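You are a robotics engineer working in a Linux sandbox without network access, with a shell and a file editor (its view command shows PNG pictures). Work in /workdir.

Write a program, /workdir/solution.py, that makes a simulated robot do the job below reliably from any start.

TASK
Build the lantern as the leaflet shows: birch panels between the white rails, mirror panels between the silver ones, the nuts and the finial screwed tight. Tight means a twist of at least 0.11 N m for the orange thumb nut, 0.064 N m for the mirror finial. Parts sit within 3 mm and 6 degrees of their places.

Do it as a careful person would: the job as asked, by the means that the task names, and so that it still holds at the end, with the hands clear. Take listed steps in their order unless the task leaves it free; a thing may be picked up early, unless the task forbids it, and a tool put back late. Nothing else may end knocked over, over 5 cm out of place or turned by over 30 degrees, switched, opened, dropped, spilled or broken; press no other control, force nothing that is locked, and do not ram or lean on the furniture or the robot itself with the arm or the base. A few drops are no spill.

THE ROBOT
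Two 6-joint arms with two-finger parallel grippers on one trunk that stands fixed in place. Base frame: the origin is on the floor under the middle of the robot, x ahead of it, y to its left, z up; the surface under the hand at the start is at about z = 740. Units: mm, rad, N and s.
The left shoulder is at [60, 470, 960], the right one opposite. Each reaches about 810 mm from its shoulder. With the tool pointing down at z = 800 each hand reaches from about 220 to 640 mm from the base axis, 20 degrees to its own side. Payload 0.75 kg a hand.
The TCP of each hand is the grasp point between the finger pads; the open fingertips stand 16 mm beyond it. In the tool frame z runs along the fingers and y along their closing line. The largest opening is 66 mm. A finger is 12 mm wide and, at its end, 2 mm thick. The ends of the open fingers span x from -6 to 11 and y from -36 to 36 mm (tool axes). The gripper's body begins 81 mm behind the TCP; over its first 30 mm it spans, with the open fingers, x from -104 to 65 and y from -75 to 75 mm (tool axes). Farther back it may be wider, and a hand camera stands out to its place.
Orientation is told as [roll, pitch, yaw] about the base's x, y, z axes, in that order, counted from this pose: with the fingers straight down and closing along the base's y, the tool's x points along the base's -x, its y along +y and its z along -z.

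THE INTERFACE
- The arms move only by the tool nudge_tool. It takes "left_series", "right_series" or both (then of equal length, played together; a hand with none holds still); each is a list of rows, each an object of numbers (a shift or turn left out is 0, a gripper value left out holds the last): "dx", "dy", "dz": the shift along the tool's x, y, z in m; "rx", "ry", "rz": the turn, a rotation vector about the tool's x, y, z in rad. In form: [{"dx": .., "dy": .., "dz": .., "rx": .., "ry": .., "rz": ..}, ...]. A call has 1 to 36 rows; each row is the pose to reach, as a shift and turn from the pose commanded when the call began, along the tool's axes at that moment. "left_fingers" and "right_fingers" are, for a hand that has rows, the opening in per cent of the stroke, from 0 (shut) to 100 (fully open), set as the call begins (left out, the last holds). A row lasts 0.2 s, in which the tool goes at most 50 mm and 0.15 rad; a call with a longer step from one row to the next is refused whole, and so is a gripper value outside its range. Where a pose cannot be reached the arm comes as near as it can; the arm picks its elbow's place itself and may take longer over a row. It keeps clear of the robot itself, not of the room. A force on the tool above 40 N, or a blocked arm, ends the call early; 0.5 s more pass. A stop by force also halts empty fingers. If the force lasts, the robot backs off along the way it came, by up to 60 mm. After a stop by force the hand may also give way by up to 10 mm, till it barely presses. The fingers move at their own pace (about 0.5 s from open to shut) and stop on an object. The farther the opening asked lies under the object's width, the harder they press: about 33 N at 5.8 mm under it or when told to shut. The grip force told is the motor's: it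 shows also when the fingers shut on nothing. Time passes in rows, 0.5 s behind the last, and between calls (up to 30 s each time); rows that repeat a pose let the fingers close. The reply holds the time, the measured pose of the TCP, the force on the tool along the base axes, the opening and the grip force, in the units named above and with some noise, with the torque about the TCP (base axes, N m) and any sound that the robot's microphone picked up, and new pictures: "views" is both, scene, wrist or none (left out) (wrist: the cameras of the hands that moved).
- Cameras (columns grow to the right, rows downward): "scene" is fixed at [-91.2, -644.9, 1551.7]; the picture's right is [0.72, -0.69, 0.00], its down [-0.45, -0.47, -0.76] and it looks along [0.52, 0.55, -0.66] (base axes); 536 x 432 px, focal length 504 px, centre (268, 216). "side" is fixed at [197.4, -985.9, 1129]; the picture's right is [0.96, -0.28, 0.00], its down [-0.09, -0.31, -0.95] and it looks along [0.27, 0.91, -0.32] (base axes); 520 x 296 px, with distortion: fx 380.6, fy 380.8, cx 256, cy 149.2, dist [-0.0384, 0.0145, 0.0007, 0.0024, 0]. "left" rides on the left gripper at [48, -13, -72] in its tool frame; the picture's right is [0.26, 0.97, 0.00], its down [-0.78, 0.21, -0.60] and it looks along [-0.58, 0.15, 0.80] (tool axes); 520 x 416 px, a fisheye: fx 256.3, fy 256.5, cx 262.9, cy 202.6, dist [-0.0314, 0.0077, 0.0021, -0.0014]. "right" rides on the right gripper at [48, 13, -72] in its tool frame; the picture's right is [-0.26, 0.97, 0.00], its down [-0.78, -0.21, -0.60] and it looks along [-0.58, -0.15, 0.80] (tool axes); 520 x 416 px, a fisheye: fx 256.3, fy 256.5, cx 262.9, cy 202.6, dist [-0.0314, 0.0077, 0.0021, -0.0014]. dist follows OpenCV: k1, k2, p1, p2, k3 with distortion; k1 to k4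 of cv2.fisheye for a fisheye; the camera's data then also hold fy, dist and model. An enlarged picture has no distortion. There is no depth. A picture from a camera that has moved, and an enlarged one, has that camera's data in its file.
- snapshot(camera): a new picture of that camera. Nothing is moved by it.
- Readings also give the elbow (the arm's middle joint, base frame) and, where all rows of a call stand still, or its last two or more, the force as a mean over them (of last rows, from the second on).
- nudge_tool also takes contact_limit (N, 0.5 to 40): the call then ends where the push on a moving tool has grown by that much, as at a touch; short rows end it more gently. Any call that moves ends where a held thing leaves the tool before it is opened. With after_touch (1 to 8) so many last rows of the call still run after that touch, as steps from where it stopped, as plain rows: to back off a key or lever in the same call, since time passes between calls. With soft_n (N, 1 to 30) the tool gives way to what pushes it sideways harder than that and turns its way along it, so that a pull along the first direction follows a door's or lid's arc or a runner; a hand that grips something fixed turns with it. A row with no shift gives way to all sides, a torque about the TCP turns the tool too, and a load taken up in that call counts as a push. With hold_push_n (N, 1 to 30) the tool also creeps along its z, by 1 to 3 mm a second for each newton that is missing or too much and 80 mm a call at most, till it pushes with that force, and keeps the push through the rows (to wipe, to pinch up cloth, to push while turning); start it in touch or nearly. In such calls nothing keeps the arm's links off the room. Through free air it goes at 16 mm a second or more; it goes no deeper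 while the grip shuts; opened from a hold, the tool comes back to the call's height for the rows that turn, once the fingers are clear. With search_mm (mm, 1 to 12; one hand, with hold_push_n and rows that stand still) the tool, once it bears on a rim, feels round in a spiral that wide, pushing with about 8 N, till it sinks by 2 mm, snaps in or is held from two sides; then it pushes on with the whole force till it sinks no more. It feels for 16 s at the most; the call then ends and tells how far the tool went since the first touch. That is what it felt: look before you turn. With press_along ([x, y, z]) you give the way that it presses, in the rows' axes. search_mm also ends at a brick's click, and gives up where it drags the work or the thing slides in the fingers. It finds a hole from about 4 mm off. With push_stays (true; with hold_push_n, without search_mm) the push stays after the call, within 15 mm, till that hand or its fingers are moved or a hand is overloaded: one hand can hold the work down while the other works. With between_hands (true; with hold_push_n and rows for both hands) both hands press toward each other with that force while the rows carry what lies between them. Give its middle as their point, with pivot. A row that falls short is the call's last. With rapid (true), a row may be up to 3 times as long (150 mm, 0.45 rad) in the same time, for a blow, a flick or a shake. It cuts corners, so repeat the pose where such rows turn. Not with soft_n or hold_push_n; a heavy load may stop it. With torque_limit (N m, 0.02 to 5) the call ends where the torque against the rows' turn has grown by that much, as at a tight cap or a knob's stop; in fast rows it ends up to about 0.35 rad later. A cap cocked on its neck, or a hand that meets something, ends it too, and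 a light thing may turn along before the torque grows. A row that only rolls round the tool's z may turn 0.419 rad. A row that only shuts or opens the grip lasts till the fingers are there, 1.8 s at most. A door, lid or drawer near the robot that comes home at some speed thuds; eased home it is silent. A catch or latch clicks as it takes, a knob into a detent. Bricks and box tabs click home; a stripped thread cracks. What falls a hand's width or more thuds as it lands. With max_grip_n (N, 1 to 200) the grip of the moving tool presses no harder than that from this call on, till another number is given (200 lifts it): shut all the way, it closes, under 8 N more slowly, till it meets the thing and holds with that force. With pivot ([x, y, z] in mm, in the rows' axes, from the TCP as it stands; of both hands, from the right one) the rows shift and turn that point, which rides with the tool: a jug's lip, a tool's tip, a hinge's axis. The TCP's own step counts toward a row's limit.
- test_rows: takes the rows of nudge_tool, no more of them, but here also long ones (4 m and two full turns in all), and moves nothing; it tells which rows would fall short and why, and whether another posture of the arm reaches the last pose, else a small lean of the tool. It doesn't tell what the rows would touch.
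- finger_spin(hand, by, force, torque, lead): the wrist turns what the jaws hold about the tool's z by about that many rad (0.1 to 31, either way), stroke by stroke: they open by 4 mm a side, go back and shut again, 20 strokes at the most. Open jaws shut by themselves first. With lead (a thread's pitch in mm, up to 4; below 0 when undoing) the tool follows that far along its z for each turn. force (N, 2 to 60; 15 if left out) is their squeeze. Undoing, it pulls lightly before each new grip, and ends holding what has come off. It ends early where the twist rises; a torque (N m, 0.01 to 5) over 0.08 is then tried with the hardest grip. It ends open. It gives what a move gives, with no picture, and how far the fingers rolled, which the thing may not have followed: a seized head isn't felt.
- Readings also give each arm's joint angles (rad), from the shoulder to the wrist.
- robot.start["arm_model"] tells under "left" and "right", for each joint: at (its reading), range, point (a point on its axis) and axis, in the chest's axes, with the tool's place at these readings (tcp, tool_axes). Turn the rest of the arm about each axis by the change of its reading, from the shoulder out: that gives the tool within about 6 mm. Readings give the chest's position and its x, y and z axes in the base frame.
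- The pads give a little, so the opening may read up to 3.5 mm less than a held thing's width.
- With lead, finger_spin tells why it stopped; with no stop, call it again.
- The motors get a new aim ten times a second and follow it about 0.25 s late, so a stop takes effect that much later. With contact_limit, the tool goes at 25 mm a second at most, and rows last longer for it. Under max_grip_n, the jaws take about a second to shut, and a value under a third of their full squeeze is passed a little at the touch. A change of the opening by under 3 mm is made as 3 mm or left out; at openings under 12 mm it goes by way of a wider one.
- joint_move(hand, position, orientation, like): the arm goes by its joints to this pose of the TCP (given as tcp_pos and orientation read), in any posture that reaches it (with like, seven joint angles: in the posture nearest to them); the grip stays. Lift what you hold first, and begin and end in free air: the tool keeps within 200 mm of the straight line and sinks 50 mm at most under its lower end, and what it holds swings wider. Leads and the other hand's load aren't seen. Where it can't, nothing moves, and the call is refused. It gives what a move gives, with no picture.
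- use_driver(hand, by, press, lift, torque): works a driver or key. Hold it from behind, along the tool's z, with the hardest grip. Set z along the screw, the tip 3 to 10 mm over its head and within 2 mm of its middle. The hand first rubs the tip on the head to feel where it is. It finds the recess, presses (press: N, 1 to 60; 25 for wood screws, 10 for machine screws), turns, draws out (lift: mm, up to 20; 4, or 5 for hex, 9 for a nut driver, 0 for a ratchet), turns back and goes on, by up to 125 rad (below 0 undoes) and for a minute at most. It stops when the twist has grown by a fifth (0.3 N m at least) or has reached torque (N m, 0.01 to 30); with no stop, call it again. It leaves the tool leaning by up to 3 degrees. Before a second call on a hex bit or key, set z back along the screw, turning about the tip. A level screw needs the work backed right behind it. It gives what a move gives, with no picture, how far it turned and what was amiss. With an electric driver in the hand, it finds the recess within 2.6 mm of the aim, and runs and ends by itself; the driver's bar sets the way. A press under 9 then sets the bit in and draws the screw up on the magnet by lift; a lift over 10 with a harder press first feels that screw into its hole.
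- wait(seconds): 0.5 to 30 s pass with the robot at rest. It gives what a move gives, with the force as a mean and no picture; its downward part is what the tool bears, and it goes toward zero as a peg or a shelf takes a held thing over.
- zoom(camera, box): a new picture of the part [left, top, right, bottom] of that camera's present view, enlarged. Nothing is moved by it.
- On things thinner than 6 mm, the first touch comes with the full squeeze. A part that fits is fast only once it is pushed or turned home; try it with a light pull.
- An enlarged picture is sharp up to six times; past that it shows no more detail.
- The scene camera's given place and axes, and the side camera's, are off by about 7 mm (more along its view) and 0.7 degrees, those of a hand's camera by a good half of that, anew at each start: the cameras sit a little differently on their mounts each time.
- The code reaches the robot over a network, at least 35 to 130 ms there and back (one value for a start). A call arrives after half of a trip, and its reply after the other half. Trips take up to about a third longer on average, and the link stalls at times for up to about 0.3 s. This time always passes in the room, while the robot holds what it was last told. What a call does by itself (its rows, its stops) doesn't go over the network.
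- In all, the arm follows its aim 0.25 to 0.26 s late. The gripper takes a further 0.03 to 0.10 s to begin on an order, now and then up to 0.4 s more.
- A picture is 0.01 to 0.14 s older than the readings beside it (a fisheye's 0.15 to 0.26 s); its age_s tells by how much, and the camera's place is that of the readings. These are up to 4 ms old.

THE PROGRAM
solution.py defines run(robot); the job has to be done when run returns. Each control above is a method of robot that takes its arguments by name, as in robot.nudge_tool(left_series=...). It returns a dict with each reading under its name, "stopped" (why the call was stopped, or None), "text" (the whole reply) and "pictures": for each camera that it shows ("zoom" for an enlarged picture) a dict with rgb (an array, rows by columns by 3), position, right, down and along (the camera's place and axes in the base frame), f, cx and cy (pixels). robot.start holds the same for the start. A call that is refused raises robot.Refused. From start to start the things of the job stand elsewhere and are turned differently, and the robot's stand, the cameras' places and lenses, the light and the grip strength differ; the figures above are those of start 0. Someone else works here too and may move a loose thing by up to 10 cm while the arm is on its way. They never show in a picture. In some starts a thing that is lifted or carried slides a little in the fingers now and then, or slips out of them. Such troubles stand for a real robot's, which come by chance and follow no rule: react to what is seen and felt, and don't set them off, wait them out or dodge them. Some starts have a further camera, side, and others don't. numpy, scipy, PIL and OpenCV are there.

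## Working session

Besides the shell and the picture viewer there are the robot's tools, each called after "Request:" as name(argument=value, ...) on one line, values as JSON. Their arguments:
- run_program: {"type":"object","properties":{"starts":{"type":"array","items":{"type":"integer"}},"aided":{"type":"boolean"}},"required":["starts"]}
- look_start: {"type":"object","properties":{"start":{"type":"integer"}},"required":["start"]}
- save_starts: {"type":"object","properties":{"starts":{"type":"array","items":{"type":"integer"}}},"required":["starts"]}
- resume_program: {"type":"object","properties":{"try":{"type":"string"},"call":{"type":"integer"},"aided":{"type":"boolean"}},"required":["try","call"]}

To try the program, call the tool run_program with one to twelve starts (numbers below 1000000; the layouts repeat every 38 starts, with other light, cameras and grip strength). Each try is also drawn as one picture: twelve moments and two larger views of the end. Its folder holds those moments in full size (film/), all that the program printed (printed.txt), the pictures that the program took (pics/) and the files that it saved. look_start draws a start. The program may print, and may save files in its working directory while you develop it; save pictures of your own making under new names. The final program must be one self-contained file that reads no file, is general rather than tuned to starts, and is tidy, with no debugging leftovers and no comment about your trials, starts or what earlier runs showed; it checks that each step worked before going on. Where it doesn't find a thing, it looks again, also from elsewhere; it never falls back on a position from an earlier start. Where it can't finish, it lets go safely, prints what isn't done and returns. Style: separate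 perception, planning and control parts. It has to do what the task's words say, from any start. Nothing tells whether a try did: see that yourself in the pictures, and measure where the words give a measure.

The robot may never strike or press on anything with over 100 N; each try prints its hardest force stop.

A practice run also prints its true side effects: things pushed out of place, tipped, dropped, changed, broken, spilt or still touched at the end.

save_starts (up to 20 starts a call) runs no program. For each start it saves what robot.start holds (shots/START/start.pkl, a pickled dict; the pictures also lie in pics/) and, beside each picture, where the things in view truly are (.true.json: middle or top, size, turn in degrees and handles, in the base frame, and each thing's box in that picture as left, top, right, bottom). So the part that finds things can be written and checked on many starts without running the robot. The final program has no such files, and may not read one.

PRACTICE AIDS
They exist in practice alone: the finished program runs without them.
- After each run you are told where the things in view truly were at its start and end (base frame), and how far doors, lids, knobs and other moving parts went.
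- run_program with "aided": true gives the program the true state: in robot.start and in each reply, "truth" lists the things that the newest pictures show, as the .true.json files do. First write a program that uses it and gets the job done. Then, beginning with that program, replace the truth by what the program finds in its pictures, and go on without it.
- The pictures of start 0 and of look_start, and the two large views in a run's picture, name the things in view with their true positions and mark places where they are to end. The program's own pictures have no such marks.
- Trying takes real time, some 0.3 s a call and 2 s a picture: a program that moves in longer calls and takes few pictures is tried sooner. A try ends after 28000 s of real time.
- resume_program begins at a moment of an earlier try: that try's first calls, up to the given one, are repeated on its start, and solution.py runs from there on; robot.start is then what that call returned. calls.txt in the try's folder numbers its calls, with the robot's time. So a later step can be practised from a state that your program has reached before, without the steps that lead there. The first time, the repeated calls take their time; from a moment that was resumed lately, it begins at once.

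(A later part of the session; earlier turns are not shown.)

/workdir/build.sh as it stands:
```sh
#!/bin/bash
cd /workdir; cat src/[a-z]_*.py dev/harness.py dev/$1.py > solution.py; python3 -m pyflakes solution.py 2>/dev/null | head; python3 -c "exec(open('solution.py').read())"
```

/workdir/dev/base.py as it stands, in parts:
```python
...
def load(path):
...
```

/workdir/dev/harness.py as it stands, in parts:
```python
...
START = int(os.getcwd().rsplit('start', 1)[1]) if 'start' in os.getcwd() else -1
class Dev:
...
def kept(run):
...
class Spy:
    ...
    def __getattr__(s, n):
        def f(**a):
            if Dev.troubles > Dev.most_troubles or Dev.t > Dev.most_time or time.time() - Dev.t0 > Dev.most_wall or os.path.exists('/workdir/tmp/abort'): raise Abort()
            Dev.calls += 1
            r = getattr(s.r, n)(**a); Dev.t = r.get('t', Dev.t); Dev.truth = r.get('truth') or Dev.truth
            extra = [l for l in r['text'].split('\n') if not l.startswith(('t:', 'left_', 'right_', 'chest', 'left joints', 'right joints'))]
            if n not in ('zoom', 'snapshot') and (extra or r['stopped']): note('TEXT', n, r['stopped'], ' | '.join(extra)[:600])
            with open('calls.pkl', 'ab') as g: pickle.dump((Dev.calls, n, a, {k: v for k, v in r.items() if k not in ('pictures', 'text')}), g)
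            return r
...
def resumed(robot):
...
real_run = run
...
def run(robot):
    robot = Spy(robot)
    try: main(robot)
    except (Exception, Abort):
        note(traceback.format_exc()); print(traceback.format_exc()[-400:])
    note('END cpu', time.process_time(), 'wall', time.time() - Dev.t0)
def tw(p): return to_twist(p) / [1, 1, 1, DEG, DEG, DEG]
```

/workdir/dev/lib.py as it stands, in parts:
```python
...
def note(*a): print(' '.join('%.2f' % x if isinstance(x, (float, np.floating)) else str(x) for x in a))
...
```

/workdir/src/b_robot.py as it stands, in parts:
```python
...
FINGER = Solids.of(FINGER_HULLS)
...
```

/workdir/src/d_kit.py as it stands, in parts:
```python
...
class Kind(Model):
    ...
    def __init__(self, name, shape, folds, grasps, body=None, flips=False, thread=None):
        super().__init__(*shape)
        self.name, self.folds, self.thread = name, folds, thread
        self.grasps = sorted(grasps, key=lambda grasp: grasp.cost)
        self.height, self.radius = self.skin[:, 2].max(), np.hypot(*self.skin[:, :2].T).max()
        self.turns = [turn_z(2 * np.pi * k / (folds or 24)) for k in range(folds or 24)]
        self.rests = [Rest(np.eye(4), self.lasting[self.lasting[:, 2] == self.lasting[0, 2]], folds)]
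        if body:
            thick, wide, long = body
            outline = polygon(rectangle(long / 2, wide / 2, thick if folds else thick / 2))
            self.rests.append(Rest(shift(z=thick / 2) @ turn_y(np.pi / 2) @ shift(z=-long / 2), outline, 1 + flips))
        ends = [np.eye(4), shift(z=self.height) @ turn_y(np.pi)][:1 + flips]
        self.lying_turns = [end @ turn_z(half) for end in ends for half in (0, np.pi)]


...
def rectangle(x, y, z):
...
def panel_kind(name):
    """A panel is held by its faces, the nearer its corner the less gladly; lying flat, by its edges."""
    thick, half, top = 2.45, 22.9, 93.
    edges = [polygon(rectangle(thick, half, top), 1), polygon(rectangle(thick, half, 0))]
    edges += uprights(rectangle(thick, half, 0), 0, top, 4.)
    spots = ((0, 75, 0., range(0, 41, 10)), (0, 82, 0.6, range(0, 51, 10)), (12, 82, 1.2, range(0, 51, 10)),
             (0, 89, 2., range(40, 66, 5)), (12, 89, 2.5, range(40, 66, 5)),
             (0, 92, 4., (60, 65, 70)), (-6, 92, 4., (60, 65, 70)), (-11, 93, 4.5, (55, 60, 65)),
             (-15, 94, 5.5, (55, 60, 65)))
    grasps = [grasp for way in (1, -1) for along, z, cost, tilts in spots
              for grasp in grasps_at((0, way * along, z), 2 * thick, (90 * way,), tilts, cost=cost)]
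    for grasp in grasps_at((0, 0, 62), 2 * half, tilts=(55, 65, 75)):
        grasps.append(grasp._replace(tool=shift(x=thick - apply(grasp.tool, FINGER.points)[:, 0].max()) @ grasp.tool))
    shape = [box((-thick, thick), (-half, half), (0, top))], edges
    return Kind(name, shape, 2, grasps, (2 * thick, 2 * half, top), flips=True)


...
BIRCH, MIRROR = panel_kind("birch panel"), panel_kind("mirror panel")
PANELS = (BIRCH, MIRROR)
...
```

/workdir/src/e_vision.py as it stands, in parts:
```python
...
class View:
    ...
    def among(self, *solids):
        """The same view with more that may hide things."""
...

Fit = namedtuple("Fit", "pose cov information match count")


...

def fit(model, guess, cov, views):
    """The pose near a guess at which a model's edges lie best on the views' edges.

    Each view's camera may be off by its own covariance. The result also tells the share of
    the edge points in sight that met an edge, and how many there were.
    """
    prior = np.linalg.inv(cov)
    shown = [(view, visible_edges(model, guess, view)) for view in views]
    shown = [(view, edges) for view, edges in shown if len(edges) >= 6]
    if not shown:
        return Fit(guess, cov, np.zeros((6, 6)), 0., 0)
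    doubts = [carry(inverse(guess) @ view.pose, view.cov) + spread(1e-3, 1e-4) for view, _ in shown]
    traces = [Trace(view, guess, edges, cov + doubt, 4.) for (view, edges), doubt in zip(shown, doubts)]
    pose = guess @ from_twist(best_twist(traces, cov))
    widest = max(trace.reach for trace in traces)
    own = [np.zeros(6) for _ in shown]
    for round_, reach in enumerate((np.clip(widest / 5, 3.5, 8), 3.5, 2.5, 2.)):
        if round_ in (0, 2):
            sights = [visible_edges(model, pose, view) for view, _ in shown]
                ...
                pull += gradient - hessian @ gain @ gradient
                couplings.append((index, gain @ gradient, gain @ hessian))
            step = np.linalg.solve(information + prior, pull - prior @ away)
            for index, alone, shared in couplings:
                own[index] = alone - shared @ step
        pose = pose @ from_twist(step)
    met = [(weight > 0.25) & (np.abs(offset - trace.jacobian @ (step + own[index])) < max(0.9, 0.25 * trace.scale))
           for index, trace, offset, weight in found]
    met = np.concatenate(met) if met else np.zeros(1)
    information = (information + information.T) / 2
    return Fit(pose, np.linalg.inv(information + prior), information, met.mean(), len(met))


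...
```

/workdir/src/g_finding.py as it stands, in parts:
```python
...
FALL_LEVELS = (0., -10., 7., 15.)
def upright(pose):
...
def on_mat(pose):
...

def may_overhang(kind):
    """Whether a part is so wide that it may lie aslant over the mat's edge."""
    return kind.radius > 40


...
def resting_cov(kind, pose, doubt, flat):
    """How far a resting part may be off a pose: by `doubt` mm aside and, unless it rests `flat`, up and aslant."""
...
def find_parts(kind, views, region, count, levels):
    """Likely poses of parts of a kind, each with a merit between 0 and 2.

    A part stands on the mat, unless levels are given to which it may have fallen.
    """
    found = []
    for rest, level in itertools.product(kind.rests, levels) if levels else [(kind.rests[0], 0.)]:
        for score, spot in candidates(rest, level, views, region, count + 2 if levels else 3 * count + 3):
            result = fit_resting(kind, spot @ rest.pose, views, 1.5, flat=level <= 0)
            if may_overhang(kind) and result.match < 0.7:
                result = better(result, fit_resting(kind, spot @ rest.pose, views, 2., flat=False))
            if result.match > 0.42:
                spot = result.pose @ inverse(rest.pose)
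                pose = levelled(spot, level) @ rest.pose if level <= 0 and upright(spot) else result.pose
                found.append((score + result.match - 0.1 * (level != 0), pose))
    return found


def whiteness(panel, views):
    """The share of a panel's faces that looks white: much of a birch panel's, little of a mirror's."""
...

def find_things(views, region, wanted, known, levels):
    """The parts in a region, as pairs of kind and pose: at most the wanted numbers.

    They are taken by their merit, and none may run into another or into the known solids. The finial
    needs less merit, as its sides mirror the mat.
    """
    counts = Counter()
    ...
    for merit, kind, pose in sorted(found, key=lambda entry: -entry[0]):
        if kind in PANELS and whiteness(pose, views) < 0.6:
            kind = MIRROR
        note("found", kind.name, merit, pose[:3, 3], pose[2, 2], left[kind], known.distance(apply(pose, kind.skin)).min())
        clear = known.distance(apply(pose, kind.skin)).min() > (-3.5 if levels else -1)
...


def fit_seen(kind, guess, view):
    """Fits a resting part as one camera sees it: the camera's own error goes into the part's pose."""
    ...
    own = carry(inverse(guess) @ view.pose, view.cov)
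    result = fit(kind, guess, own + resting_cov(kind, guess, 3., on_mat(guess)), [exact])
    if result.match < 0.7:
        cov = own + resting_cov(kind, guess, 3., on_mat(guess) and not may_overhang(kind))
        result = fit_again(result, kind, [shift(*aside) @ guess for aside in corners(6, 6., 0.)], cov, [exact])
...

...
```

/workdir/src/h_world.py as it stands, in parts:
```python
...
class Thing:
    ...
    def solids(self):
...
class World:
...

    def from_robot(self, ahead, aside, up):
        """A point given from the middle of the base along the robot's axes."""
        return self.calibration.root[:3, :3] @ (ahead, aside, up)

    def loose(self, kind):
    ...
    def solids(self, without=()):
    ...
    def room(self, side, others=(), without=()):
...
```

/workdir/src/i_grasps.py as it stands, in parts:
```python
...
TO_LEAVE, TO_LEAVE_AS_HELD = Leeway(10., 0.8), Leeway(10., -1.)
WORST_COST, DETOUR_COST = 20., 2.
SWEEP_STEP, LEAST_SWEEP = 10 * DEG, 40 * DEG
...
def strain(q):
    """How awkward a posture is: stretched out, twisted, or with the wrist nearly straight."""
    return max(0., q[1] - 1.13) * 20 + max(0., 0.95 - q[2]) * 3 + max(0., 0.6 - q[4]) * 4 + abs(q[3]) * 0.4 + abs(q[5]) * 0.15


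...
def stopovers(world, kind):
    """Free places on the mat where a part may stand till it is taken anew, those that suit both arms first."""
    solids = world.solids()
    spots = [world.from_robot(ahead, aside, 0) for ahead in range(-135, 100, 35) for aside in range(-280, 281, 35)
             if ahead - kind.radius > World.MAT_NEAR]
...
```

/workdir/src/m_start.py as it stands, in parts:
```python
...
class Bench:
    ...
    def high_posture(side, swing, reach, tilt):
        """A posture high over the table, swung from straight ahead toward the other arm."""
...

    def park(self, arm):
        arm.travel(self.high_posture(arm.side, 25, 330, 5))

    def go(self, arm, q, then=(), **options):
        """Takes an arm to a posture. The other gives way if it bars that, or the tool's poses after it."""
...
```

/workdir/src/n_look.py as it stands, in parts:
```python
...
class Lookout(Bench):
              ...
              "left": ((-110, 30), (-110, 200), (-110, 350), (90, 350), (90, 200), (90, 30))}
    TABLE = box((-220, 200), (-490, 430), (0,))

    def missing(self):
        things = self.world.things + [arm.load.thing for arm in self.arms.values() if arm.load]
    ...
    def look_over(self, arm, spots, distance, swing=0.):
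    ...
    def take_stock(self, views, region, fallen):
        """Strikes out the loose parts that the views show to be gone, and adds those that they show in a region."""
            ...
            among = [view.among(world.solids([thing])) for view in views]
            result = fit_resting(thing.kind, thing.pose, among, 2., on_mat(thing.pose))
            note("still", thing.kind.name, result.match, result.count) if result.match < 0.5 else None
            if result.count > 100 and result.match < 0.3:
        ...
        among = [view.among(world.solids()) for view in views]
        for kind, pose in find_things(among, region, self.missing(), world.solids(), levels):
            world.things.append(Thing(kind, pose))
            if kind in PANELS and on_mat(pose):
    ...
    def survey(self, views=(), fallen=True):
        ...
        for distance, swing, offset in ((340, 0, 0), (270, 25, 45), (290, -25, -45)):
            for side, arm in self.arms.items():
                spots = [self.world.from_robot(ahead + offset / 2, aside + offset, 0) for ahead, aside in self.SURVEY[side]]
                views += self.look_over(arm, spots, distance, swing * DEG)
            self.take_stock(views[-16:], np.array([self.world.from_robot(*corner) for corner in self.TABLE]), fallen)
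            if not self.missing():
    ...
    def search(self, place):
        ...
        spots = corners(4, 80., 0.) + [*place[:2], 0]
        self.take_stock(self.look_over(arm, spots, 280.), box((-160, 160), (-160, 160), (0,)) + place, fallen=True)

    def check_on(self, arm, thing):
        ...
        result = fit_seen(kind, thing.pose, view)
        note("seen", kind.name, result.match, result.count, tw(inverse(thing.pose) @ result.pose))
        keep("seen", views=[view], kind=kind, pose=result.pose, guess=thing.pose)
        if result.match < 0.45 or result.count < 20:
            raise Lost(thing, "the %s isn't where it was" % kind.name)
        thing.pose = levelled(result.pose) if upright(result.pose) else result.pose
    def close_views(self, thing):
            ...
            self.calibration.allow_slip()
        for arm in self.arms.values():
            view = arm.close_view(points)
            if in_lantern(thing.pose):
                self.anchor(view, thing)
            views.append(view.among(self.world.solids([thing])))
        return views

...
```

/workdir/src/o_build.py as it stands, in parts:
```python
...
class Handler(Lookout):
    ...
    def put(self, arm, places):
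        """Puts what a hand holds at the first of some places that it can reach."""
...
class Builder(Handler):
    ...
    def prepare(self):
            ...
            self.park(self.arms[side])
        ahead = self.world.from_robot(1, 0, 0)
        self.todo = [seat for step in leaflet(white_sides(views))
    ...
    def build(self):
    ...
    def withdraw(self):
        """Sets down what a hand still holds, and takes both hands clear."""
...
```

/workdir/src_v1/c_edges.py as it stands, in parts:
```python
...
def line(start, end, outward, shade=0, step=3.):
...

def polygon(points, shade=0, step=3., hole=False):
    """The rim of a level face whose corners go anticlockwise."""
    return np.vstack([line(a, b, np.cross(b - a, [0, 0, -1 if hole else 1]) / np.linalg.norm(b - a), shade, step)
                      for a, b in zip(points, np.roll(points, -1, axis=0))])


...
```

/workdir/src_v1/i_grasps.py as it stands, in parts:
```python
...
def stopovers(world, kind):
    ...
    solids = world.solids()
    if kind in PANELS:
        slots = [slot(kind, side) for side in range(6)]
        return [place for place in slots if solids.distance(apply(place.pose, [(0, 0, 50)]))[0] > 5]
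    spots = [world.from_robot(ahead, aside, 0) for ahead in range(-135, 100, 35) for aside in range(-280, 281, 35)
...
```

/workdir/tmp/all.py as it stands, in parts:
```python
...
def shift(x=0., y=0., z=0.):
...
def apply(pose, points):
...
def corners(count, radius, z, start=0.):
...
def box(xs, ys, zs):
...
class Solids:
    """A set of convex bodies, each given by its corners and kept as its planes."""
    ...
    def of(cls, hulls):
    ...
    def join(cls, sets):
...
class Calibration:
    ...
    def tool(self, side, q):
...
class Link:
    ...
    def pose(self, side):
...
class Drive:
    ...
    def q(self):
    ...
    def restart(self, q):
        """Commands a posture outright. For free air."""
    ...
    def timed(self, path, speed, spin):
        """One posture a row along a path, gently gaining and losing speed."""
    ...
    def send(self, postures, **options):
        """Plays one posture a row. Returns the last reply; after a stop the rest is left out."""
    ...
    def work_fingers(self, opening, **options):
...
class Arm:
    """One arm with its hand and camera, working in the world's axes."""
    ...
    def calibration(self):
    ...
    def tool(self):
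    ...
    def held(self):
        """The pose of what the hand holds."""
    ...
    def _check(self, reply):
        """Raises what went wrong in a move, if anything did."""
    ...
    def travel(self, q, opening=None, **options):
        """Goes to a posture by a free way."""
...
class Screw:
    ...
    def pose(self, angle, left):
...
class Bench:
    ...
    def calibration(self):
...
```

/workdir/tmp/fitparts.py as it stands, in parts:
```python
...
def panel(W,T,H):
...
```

```bash
cd /workdir && python3 - <<'E'
def sub(p,*pairs):
    s=open(p).read()
    for a,b in pairs:
        assert a in s,(p,a); s=s.replace(a,b)
    open(p,'w').write(s)
sub('src/i_grasps.py',('''    return max(0., q[1] - 1.13) * 20 + max(0., 0.95 - q[2]) * 3 + max(0., 0.6 - q[4]) * 4 + abs(q[3]) * 0.4 + abs(q[5]) * 0.15
''','''    beyond = np.maximum(0, [q[1] - 1.13, q[1] - 1.205, 0.95 - q[2], 0.6 - q[4], abs(q[3]), abs(q[5])])
    return beyond @ [20, 100, 3, 4, 0.4, 0.15]
'''),("WORST_COST, DETOUR_COST = 20., 2.","WORST_COST, DETOUR_COST = 24., 2."))
sub('src/d_kit.py',('''        grasps.append(grasp._replace(tool=shift(x=thick - apply(grasp.tool, FINGER.points)[:, 0].max()) @ grasp.tool))
''','''        onto_mat = thick + 1.5 - apply(grasp.tool, FINGER.points)[:, 0].max()
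        grasps.append(grasp._replace(tool=shift(x=onto_mat) @ grasp.tool))
'''),
('''            outline = polygon(rectangle(long / 2, wide / 2, thick if folds else thick / 2))
''','''            rim = rectangle(long / 2, wide / 2, thick if folds else thick / 2)
            outline = np.vstack([polygon(np.roll(rim, -k, 0)[:2], step=step)[:12] for k, step in
                                 enumerate([long / 12, wide / 12] * 2)])
'''))
sub('src/d_kit.py',('''            rim = rectangle(long / 2, wide / 2, thick if folds else thick / 2)
            outline = np.vstack([polygon(np.roll(rim, -k, 0)[:2], step=step)[:12] for k, step in
                                 enumerate([long / 12, wide / 12] * 2)])
''','''            outline = polygon(rectangle(long / 2, wide / 2, thick if folds else thick / 2), count=16)
'''))
sub('src/c_edges.py',('''def polygon(points, shade=0, step=3., hole=False):
    """The rim of a level face whose corners go anticlockwise."""
    return np.vstack([line(a, b, np.cross(b - a, [0, 0, -1 if hole else 1]) / np.linalg.norm(b - a), shade, step)
                      for a, b in zip(points, np.roll(points, -1, axis=0))])
''','''def polygon(points, shade=0, step=3., hole=False, count=None):
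    """The rim of a level face whose corners go anticlockwise, with points a step apart or so many a side."""
    sides = [(a, b, np.linalg.norm(b - a)) for a, b in zip(points, np.roll(points, -1, axis=0))]
    return np.vstack([line(a, b, np.cross(b - a, [0, 0, -1 if hole else 1]) / length, shade,
                           length / count if count else step) for a, b, length in sides])
'''))
sub('src/e_vision.py',('''Fit = namedtuple("Fit", "pose cov information match count")
''','''# `match` is the share of a model's edge points in sight that met an edge, `worst` that share among
# the edges of the direction that did worst, and `count` the number of those points.
Fit = namedtuple("Fit", "pose cov information match worst count")
'''),('''    Each view's camera may be off by its own covariance. The result also tells the share of
    the edge points in sight that met an edge, and how many there were.
''','''    Each view's camera may be off by its own covariance.
'''),("np.zeros((6, 6)), 0., 0)","np.zeros((6, 6)), 0., 0., 0)"),
('''    met = np.concatenate(met) if met else np.zeros(1)
    information = (information + information.T) / 2
    return Fit(pose, np.linalg.inv(information + prior), information, met.mean(), len(met))
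''','''    if not met:
        return Fit(guess, cov, np.zeros((6, 6)), 0., 0., 0)
    worst = np.mean([worst_share(trace.normal, hits) for (_, trace, _, _), hits in zip(found, met)])
    met, information = np.concatenate(met), (information + information.T) / 2
    return Fit(pose, np.linalg.inv(information + prior), information, met.mean(), worst, len(met))
'''),('''def fit(model, guess, cov, views):''','''def worst_share(normals, met):
    weights = (normals @ corners(12, 1., 0.)[:6, :2].T) ** 4
    return (met @ weights / (weights.sum(0) + 1e-9)).min()


def fit(model, guess, cov, views):'''))
sub('src/g_finding.py',('''def may_overhang(kind):''','''def rests_flat(kind, pose):
    """Whether a part stands or lies flat on the mat."""
    return np.abs(pose[2, :3]).max() > 0.999 and abs(apply(pose, kind.skin)[:, 2].min()) < 2.5


def may_overhang(kind):'''),
("resting_cov(kind, guess, 3., on_mat(guess)), [exact])","resting_cov(kind, guess, 3., rests_flat(kind, guess)), [exact])"),
("on_mat(guess) and not may_overhang(kind)","rests_flat(kind, guess) and not may_overhang(kind)"),
("            if result.match > 0.42:\n","            note('cand', kind.name, level, rest.pose[2, 2], score, result.match, result.worst, result.pose[:3, 3]) if levels and score + result.match > .8 else None\n            if result.match > 0.42 and (result.worst > 0.3 or not levels):\n"))
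sub('src/n_look.py',("among, 2., on_mat(thing.pose))","among, 2., rests_flat(thing.kind, thing.pose))"),
("if result.match < 0.5 else None","if result.match < 0.5 and result.count else None"),
('note("seen", kind.name, result.match, result.count,','note("seen", kind.name, result.match, result.worst, result.count,'),
("if result.match < 0.45 or result.count < 20:\n            raise Lost","if result.match < 0.45 or result.worst < 0.2 or result.count < 20:\n            raise Lost"),
('''        self.take_stock(self.look_over(arm, spots, 280.), box((-160, 160), (-160, 160), (0,)) + place, fallen=True)
''','''        self.take_stock(self.look_over(arm, spots, 280.), box((-160, 160), (-160, 160), (0,)) + place, fallen=True)
'''))
sub('src/o_build.py',('''        for arm in self.arms.values():
            try:
                if arm.load:
                    self.put(arm, stopovers(self.world, arm.load.thing.kind))
                self.park(arm)
''','''        for arm in sorted(self.arms.values(), key=lambda arm: (not arm.load, -arm.tool[2, 3])):
            try:
                if arm.load:
                    self.put(arm, stopovers(self.world, arm.load.thing.kind))
                self.go(arm, self.parking(arm))
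'''))
sub('src/m_start.py',('''    def park(self, arm):
        arm.travel(self.high_posture(arm.side, 25, 330, 5))
''','''    def parking(self, arm):
        return self.high_posture(arm.side, 25, 330, 5)

    def park(self, arm):
        arm.travel(self.parking(arm))
'''),('''        for side, arm in self.arms.items():
            arm.drive.restart(self.high_posture(side, 25, 330, 5))''','''        for arm in self.arms.values():
            arm.drive.restart(self.parking(arm))'''))
E
cat > tmp/v8.py <<'E'
exec(open('/workdir/dev/lib.py').read())
import resource
K=kept('/workdir/runs/016_start77')
for e in K:
    if e['tag']=='seen':
        r=fit_seen(e['kind'],e['guess'],e['views'][0]); print(e['call'],e['kind'].name,round(r.match,2),round(r.worst,2))
for e in [e for e in K if e['tag']=='stock'][2:4]:
    t=time.time(); S=Solids.join([t.solids for t in e['things']])
    print(e['call'],e['wanted'].values(),[(k.name,p[:3,3]) for k,p in find_things([v.among(S) for v in e['views']],e['region'],e['wanted'],S,FALL_LEVELS)],time.time()-t)
for run in ('016_start0','016_start43'):
  for e in kept('/workdir/runs/'+run):
    if e['tag']=='seen':
        r=fit_seen(e['kind'],e['guess'],e['views'][0]); print(e['call'],e['kind'].name,round(r.match,2),round(r.worst,2))
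E
python3 tmp/v8.py
```

```text
65 candle 0.98 0.96
90 candle 0.98 0.96
117 mirror panel 0.89 0.67
144 mirror panel 0.3 0.13
165 mirror panel 0.73 0.14
185 mirror panel 0.92 0.92
210 mirror panel 0.82 0.5
238 mirror panel 0.9 0.88
290 mirror panel 0.76 0.67
317 mirror panel 0.52 0.02
363 mirror panel 0.75 0.66
390 mirror panel 0.4 0.01
410 mirror panel 0.35 0.3
427 mirror panel 0.19 0.12
467 mirror panel 0.75 0.66
cand birch panel 0.00 1.00 0.59 0.24 0.16 [-100.3    28.61   -0.1 ]
cand birch panel 0.00 1.00 0.48 0.42 0.34 [-68.36 -17.09   0.05]
cand birch panel 0.00 1.00 0.48 0.40 0.36 [-27.89  68.3    0.04]
cand birch panel -10.00 1.00 0.59 0.28 0.15 [-62.42  69.98 -10.22]
cand birch panel -10.00 1.00 0.50 0.46 0.40 [-73.55  17.2   -9.94]
cand birch panel 7.00 1.00 0.51 0.40 0.23 [-31.64  68.16   8.38]
cand birch panel 7.00 1.00 0.49 0.35 0.26 [-47.79  75.35   8.06]
cand birch panel 7.00 1.00 0.46 0.43 0.36 [-80.35  13.73   5.22]
cand birch panel 15.00 1.00 0.52 0.37 0.25 [-38.46  70.53  15.43]
cand birch panel 15.00 1.00 0.46 0.55 0.17 [-334.03   47.74   14.93]
cand birch panel 15.00 1.00 0.44 0.38 0.31 [-102.85  185.69   15.52]
cand birch panel 0.00 0.00 0.69 0.84 0.75 [-194.41   -6.02    2.99]
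cand birch panel 0.00 0.00 0.40 0.44 0.37 [-196.14   48.76    1.9 ]
cand birch panel 0.00 0.00 0.39 0.58 0.15 [-339.29   22.34    2.74]
cand birch panel -10.00 0.00 0.56 0.58 0.43 [-193.65   -6.49   -7.02]
cand birch panel -10.00 0.00 0.42 0.67 0.31 [-217.99   91.12   -7.53]
cand birch panel -10.00 0.00 0.40 0.60 0.18 [-342.07   21.09   -7.85]
cand birch panel 7.00 0.00 0.56 0.79 0.67 [-194.62   -5.47    4.63]
cand birch panel 7.00 0.00 0.44 0.50 0.26 [-206.3    17.33    5.15]
cand birch panel 7.00 0.00 0.37 0.62 0.43 [-317.55  -17.15   11.24]
cand birch panel 15.00 0.00 0.37 0.80 0.70 [-194.59   -5.46    5.11]
cand birch panel 15.00 0.00 0.32 0.62 0.43 [-317.51  -16.54   13.66]
found birch panel 1.53 [-194.41   -6.02    2.45] 0.00 0 37.13
found birch panel 1.24 [-194.62   -5.47    4.63] 0.01 0 37.32
found birch panel 1.07 [-194.59   -5.46    5.11] 0.03 0 37.27
found birch panel 1.04 [-193.65   -6.49   -7.55] 0.00 0 37.81
found mirror panel 0.99 [-217.99   91.12   -7.55] 0.00 1 84.30
found mirror panel 0.89 [-317.55  -17.15   11.24] -0.03 1 -8.14
found mirror panel 0.86 [-73.55  17.2  -10.  ] 1.00 1 -1.94
found mirror panel 0.83 [-317.51  -16.54   13.66] -0.02 1 -7.27
found mirror panel 0.83 [-196.13   48.76    2.45] 0.00 1 43.38
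found mirror panel 0.80 [-80.35  13.73   5.22] 1.00 1 5.17
found mirror panel 0.69 [-206.47   17.36   16.13] -0.02 1 35.48
142 dict_values([1]) [] 8.400898456573486
cand birch panel 7.00 1.00 0.50 0.33 0.21 [-161.25   34.9     8.36]
cand birch panel 15.00 1.00 0.41 0.41 0.01 [-478.68   40.13   15.6 ]
cand birch panel 0.00 0.00 0.64 0.75 0.65 [-195.43   -6.16    2.61]
cand birch panel 0.00 0.00 0.36 0.56 0.23 [-320.39  -18.73    1.83]
cand birch panel 0.00 0.00 0.35 0.47 0.26 [-443.18  -89.45    2.25]
cand birch panel -10.00 0.00 0.45 0.67 0.50 [-191.08   -9.83   -7.01]
cand birch panel -10.00 0.00 0.41 0.45 0.39 [-203.59   19.84   -7.06]
cand birch panel -10.00 0.00 0.40 0.62 0.16 [-344.85   20.07   -6.91]
cand birch panel 7.00 0.00 0.58 0.80 0.73 [-197.01   -5.01    5.51]
cand birch panel 7.00 0.00 0.32 0.50 0.26 [-441.76  -84.65    9.35]
cand birch panel 15.00 0.00 0.45 0.77 0.69 [-198.24   -4.31    7.34]
cand birch panel 15.00 0.00 0.29 0.51 0.28 [-325.13  -20.64    9.44]
found birch panel 1.38 [-195.44   -6.15    2.45] 0.00 0 36.59
found birch panel 1.29 [-197.01   -5.01    5.51] 0.04 0 35.44
found birch panel 1.12 [-198.24   -4.31    7.34] 0.05 0 34.46
found birch panel 1.02 [-191.07   -9.83   -7.55] 0.00 0 39.35
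found mirror panel 0.76 [-203.59   19.84   -7.55] 0.00 1 39.22
found mirror panel 0.67 [-386.96 -133.84    9.1 ] -0.03 1 0.20
163 dict_values([1]) [] 9.392932653427124
65 post 0.74 0.54
96 post 0.82 0.72
126 post 0.74 0.66
182 frame 0.84 0.8
210 nut 0.85 0.7
286 roof 0.9 0.86
310 finial 0.96 0.94
65 post 0.8 0.7
94 post 0.88 0.72
129 post 0.52 0.48
166 frame 0.95 0.91
196 roof 0.88 0.82
226 finial 0.97 0.95
248 finial 0.9 0.82
424 finial 0.22 0.14
467 finial 0.24 0.11
510 finial 0.26 0.18
554 finial 0.2 0.0
```

```bash
cd /workdir && cat > dev/sub.py <<'E'
def sub(p,*pairs):
    p='/workdir/'+p; s=open(p).read()
    for a,b in pairs:
        assert a in s,(p,a); s=s.replace(a,b)
    open(p,'w').write(s)
E
python3 - <<'E'
exec(open('/workdir/dev/sub.py').read())
sub('src/g_finding.py',('''        if kind in PANELS and whiteness(pose, views) < 0.6:
            kind = MIRROR
''','''        if kind in PANELS:
            kind = panel_seen(pose, views, left)
'''),('''def find_things(views''','''def panel_seen(pose, views, wanted):
    """The kind of a panel. One that lies may mirror the white ceiling, so it is what is still wanted."""
    if not upright(pose) and not (wanted[BIRCH] and wanted[MIRROR]):
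        return BIRCH if wanted[BIRCH] else MIRROR
    return BIRCH if whiteness(pose, views) > 0.6 else MIRROR


def find_things(views'''))
sub('src/n_look.py',('''        for kind, pose in find_things(among, region, self.missing(), world.solids(), levels):
''','''        taken = Solids.join([world.solids(), Solids.of([world.from_robot(*self.OFF_TABLE.T).T])])
        for kind, pose in find_things(among, region, self.missing(), taken, levels):
'''),('''    TABLE = box((-220, 200), (-490, 430), (0,))
''','''    TABLE = box((-220, 200), (-490, 430), (0,))
    OFF_TABLE = box((-900, -235), (-900, 900), (-50, 200))
'''),("np.array([self.world.from_robot(*corner) for corner in self.TABLE])","self.world.from_robot(self.TABLE)"),
("world.from_robot(*self.OFF_TABLE.T).T","world.from_robot(self.OFF_TABLE)"),
("self.world.from_robot(ahead + offset / 2, aside + offset, 0)","self.world.from_robot((ahead + offset / 2, aside + offset, 0))"))
sub('src/h_world.py',('''    def from_robot(self, ahead, aside, up):
        """A point given from the middle of the base along the robot's axes."""
        return self.calibration.root[:3, :3] @ (ahead, aside, up)
''','''    def from_robot(self, points):
        """Points given from the middle of the base along the robot's axes: ahead, aside and up."""
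        return np.asarray(points, float) @ self.calibration.root[:3, :3].T
'''))
sub('src/i_grasps.py',("world.from_robot(ahead, aside, 0)","world.from_robot((ahead, aside, 0))"))
sub('src/o_build.py',("self.world.from_robot(1, 0, 0)","self.world.from_robot((1, 0, 0))"))
sub('dev/harness.py',("note('END cpu', time.process_time(), 'wall', time.time() - Dev.t0)","import resource; note('END cpu', time.process_time(), 'wall', time.time() - Dev.t0, 'rss', resource.getrusage(0).ru_maxrss // 1000)"),
("extra = [l for l in r['text'].split('\\n') if not l.startswith(('t:',","extra = [l for l in r['text'].split('\\n') if not l.startswith(('stops so far', 't:',"))
E
cat > dev/e14.py <<'E'
# full runs; starts >= 380 get forced drops on the way
if START >= 380:
    Dev.most_time = 1250; Dev.most_troubles = 14
    RND = np.random.default_rng(START); old_travel = Arm.travel; LAST = [0.]
    def travel(self, q, opening=None, **options):
        if self.load and Dev.t > LAST[0] + 60 and RND.random() < 0.25:
            route = self.room().route(self.drive.goal, q, self.drive.opening, self.load)
            if route is not None:
                P = self.drive.timed(route, 220., 0.68); n = 1 + int(RND.random() * (len(P) - 1)); LAST[0] = Dev.t
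                self.drive.send(P[:n]); note('DROPPED', self.load.thing.kind.name, self.held[:3, 3], n, len(P))
                self.drive.work_fingers(self.load.grasp.width + 12); self._check(self.drive.work_fingers(0.))
        return old_travel(self, q, opening, **options)
    Arm.travel = travel
def main(robot):
    b = resumed(robot)
    if b is None: return real_run(robot)
    b.build(); b.withdraw()
E
./build.sh e14; grep -n "from_robot" src/*.py | cut -c1-150
```

```text
src/h_world.py:58:    def from_robot(self, points):
src/i_grasps.py:112:    spots = [world.from_robot((ahead, aside, 0)) for ahead in range(-135, 100, 35) for aside in range(-280, 281, 35)
src/n_look.py:41:        taken = Solids.join([world.solids(), Solids.of([world.from_robot(self.OFF_TABLE)])])
src/n_look.py:53:                spots = [self.world.from_robot((ahead + offset / 2, aside + offset, 0)) for ahead, aside in self.SURVEY[side]]
src/n_look.py:55:            self.take_stock(views[-16:], self.world.from_robot(self.TABLE), fallen)
src/o_build.py:231:        ahead = self.world.from_robot((1, 0, 0))
```

```bash
cd /workdir && rm -f tmp/abort && wc -l src/*.py dev/harness.py dev/e14.py solution.py && cat dev/e14.py && ls tmp/resume.txt; cat tmp/layouts.json | head -c 1500
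```

```text
   166 src/a_geometry.py
   111 src/b_robot.py
    54 src/c_edges.py
   228 src/d_kit.py
   204 src/e_vision.py
   107 src/f_calibration.py
   261 src/g_finding.py
   219 src/h_world.py
   184 src/i_grasps.py
   167 src/k_control.py
   250 src/l_arm.py
   126 src/m_start.py
   106 src/n_look.py
   292 src/o_build.py
    70 dev/harness.py
    17 dev/e14.py
  2562 solution.py
  5124 total
# full runs; starts >= 380 get forced drops on the way
if START >= 380:
    Dev.most_time = 1250; Dev.most_troubles = 14
    RND = np.random.default_rng(START); old_travel = Arm.travel; LAST = [0.]
    def travel(self, q, opening=None, **options):
        if self.load and Dev.t > LAST[0] + 60 and RND.random() < 0.25:
            route = self.room().route(self.drive.goal, q, self.drive.opening, self.load)
            if route is not None:
                P = self.drive.timed(route, 220., 0.68); n = 1 + int(RND.random() * (len(P) - 1)); LAST[0] = Dev.t
                self.drive.send(P[:n]); note('DROPPED', self.load.thing.kind.name, self.held[:3, 3], n, len(P))
                self.drive.work_fingers(self.load.grasp.width + 12); self._check(self.drive.work_fingers(0.))
        return old_travel(self, q, opening, **options)
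    Arm.travel = travel
def main(robot):
    b = resumed(robot)
    if b is None: return real_run(robot)
    b.build(); b.withdraw()
tmp/resume.txt
{"0": [[0, 0], {"battery candle": [[299.0, -51.0, 45.0]], "silver post": [[315.0, 135.0, -90.0], [315.0, 215.0, -90.0], [315.0, 295.0, -90.0], [375.0, 175.0, -90.0], [375.0, 255.0, -90.0], [375.0, 335.0, -90.0]], "birch panel": [[470.0, 145.0, -90.0], [470.0, 235.0, -90.0], [470.0, 325.0, -90.0]], "mirror panel": [[555.0, 185.0, -90.0], [555.0, 275.0, -90.0], [555.0, 365.0, -90.0]], "top frame": [[461.0, -408.0, 102.0]], "lantern roof": [[504.0, -227.0, -132.0]], "orange thumb nut": [[315.0, -255.0, -90.0]]}], "1": [[0, -50], {"battery candle": [[574.0, -39.0, -161.0]], "silver post": [[315.0, 85.0, -90.0], [315.0, 165.0, -90.0], [315.0, 245.0, -90.0], [375.0, 125.0, -90.0], [375.0, 205.0, -90.0], [375.0, 285.0, -90.0]], "birch panel": [[470.0, 95.0, -90.0], [470.0, 185.0, -90.0], [470.0, 275.0, -90.0]], "mirror panel": [[555.0, 135.0, -90.0], [555.0, 225.0, -90.0], [555.0, 315.0, -90.0]], "top frame": [[498.0, -470.0, 15.0]], "lantern roof": [[478.0, -236.0, -170.0]], "orange thumb nut": [[315.0, -305.0, -90.0]]}], "2": [[50, 0], {"battery candle": [[456.0, -163.0, 77.0]], "silver post": [[365.0, 135.0, -90.0], [365.0, 215.0, -90.0], [365.0, 295.0, -90.0], [425.0, 175.0, -90.0], [425.0, 255.0, -90.0], [425.0, 335.0, -90.0]], "birch panel": [[520.0, 145.0, -90.0], [520.0, 235.0, -90.0], [520.0, 325.0, -90.0]], "mirror panel": [[605.0, 185.0, -90.0], [605.0, 275.0, -90.0], [605.0, 365.0, -90.0]], "top frame": [[565.0, -422.0, 99.0]], "lantern roof": [[578.0, -230.0, -32.0]], "
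```

```bash
cd /workdir && cat dev/harness.py && cat build.sh && free -m && ls runs | tail -20
```

```text
# ---------------- development harness ----------------
import os, pickle, time, traceback, io, sys, json
cv2.setNumThreads(1)
np.set_printoptions(precision=2, suppress=True, linewidth=200)
START = int(os.getcwd().rsplit('start', 1)[1]) if 'start' in os.getcwd() else -1
class Dev:
    troubles = 0; most_troubles = 8; most_time = 2600; most_wall = 3 * 3600; calls = 0; t = 0.; truth = None; t0 = time.time()
def note(*a):
    Dev.troubles += a[0] == 'TROUBLE'
    with open('log.txt', 'a') as f:
        f.write('%4d %6.1f ' % (Dev.calls, Dev.t) + ' '.join('%.2f' % x if isinstance(x, (float, np.floating)) else str(x) for x in a) + '\n')
class Pick(pickle.Pickler):
    def persistent_id(s, o):
        if isinstance(o, Spy): return '@robot'
        if isinstance(o, (type, Model)) or callable(o):
            for k, v in globals().items():
                if v is o and (not isinstance(o, type) or o.__module__ == __name__): return k
class Unpick(pickle.Unpickler):
    def persistent_load(s, k): return Dev.robot if k == '@robot' else globals()[k]
def dump(name, obj):
    with open(name, 'wb') as f: Pick(f).dump(obj)
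def undump(name):
    with open(name, 'rb') as f: return Unpick(f).load()
def keep(tag, **k):
    with open('keep.pkl', 'ab') as f: Pick(f).dump(dict(k, tag=tag, call=Dev.calls))
def kept(run):
    out = []
    with open(run + '/keep.pkl', 'rb') as f:
        while f.peek(1): out.append(Unpick(f).load())
    return out
def _slim(self):
    d = dict(self.__dict__); d['rgb'] = cv2.imencode('.png', np.rint(self.rgb).clip(0, 255).astype(np.uint8), [cv2.IMWRITE_PNG_COMPRESSION, 1])[1]; return d
def _fat(self, d):
    self.__dict__.update(d); self.rgb = cv2.imdecode(d['rgb'], 1).astype(np.float32)
View.__getstate__, View.__setstate__ = _slim, _fat
View.__copy__ = lambda self: (v := object.__new__(View), v.__dict__.update(self.__dict__))[0]
class Spy:
    def __init__(s, robot):
        s.r = robot; s.start = robot.start; s.Refused = robot.Refused; Dev.robot = s; Dev.truth = robot.start.get('truth')
    def __getattr__(s, n):
        def f(**a):
            if Dev.troubles > Dev.most_troubles or Dev.t > Dev.most_time or time.time() - Dev.t0 > Dev.most_wall or os.path.exists('/workdir/tmp/abort'): raise Abort()
            Dev.calls += 1
            r = getattr(s.r, n)(**a); Dev.t = r.get('t', Dev.t); Dev.truth = r.get('truth') or Dev.truth
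            extra = [l for l in r['text'].split('\n') if not l.startswith(('stops so far', 't:', 'left_', 'right_', 'chest', 'left joints', 'right joints'))]
            if n not in ('zoom', 'snapshot') and (extra or r['stopped']): note('TEXT', n, r['stopped'], ' | '.join(extra)[:600])
            with open('calls.pkl', 'ab') as g: pickle.dump((Dev.calls, n, a, {k: v for k, v in r.items() if k not in ('pictures', 'text')}), g)
            return r
        return f
Dev.robot = None
def checkpoint(obj, name=''):
    dump('cp%04d.pkl' % Dev.calls, obj); note('CHECKPOINT', name, 'cpu', time.process_time(), 'wall', time.time() - Dev.t0)
def resumed(robot):
    if robot.start['t'] < 0.5: return None
    path = open('/workdir/tmp/resume.txt').read().strip()
    Dev.calls = int(path[-8:-4]); obj = undump(path); note('RESUMED', path)
    return obj
def truth(bench, name):
    return [(apply(bench.calibration.root, t['centre']), t) for t in Dev.truth if name in t['name']]
real_run = run
class Abort(BaseException): pass
def run(robot):
    robot = Spy(robot)
    try: main(robot)
    except (Exception, Abort):
        note(traceback.format_exc()); print(traceback.format_exc()[-400:])
    import resource; note('END cpu', time.process_time(), 'wall', time.time() - Dev.t0, 'rss', resource.getrusage(0).ru_maxrss // 1000)
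def tw(p): return to_twist(p) / [1, 1, 1, DEG, DEG, DEG]
#!/bin/bash
cd /workdir; cat src/[a-z]_*.py dev/harness.py dev/$1.py > solution.py; python3 -m pyflakes solution.py 2>/dev/null | head; python3 -c "exec(open('solution.py').read())"
               total        used        free      shared  buff/cache   available
Mem:            3984         335        3459          13         420        3649
Swap:              0           0           0
012_start1
012_start2
012_start3
013_start38
013_start40
013_start41
013_start45
013_start47
013_start52
014_start45
015_start0
015_start114
015_start38
015_start76
016_start0
016_start40
016_start43
016_start56
016_start77
017_start0
```

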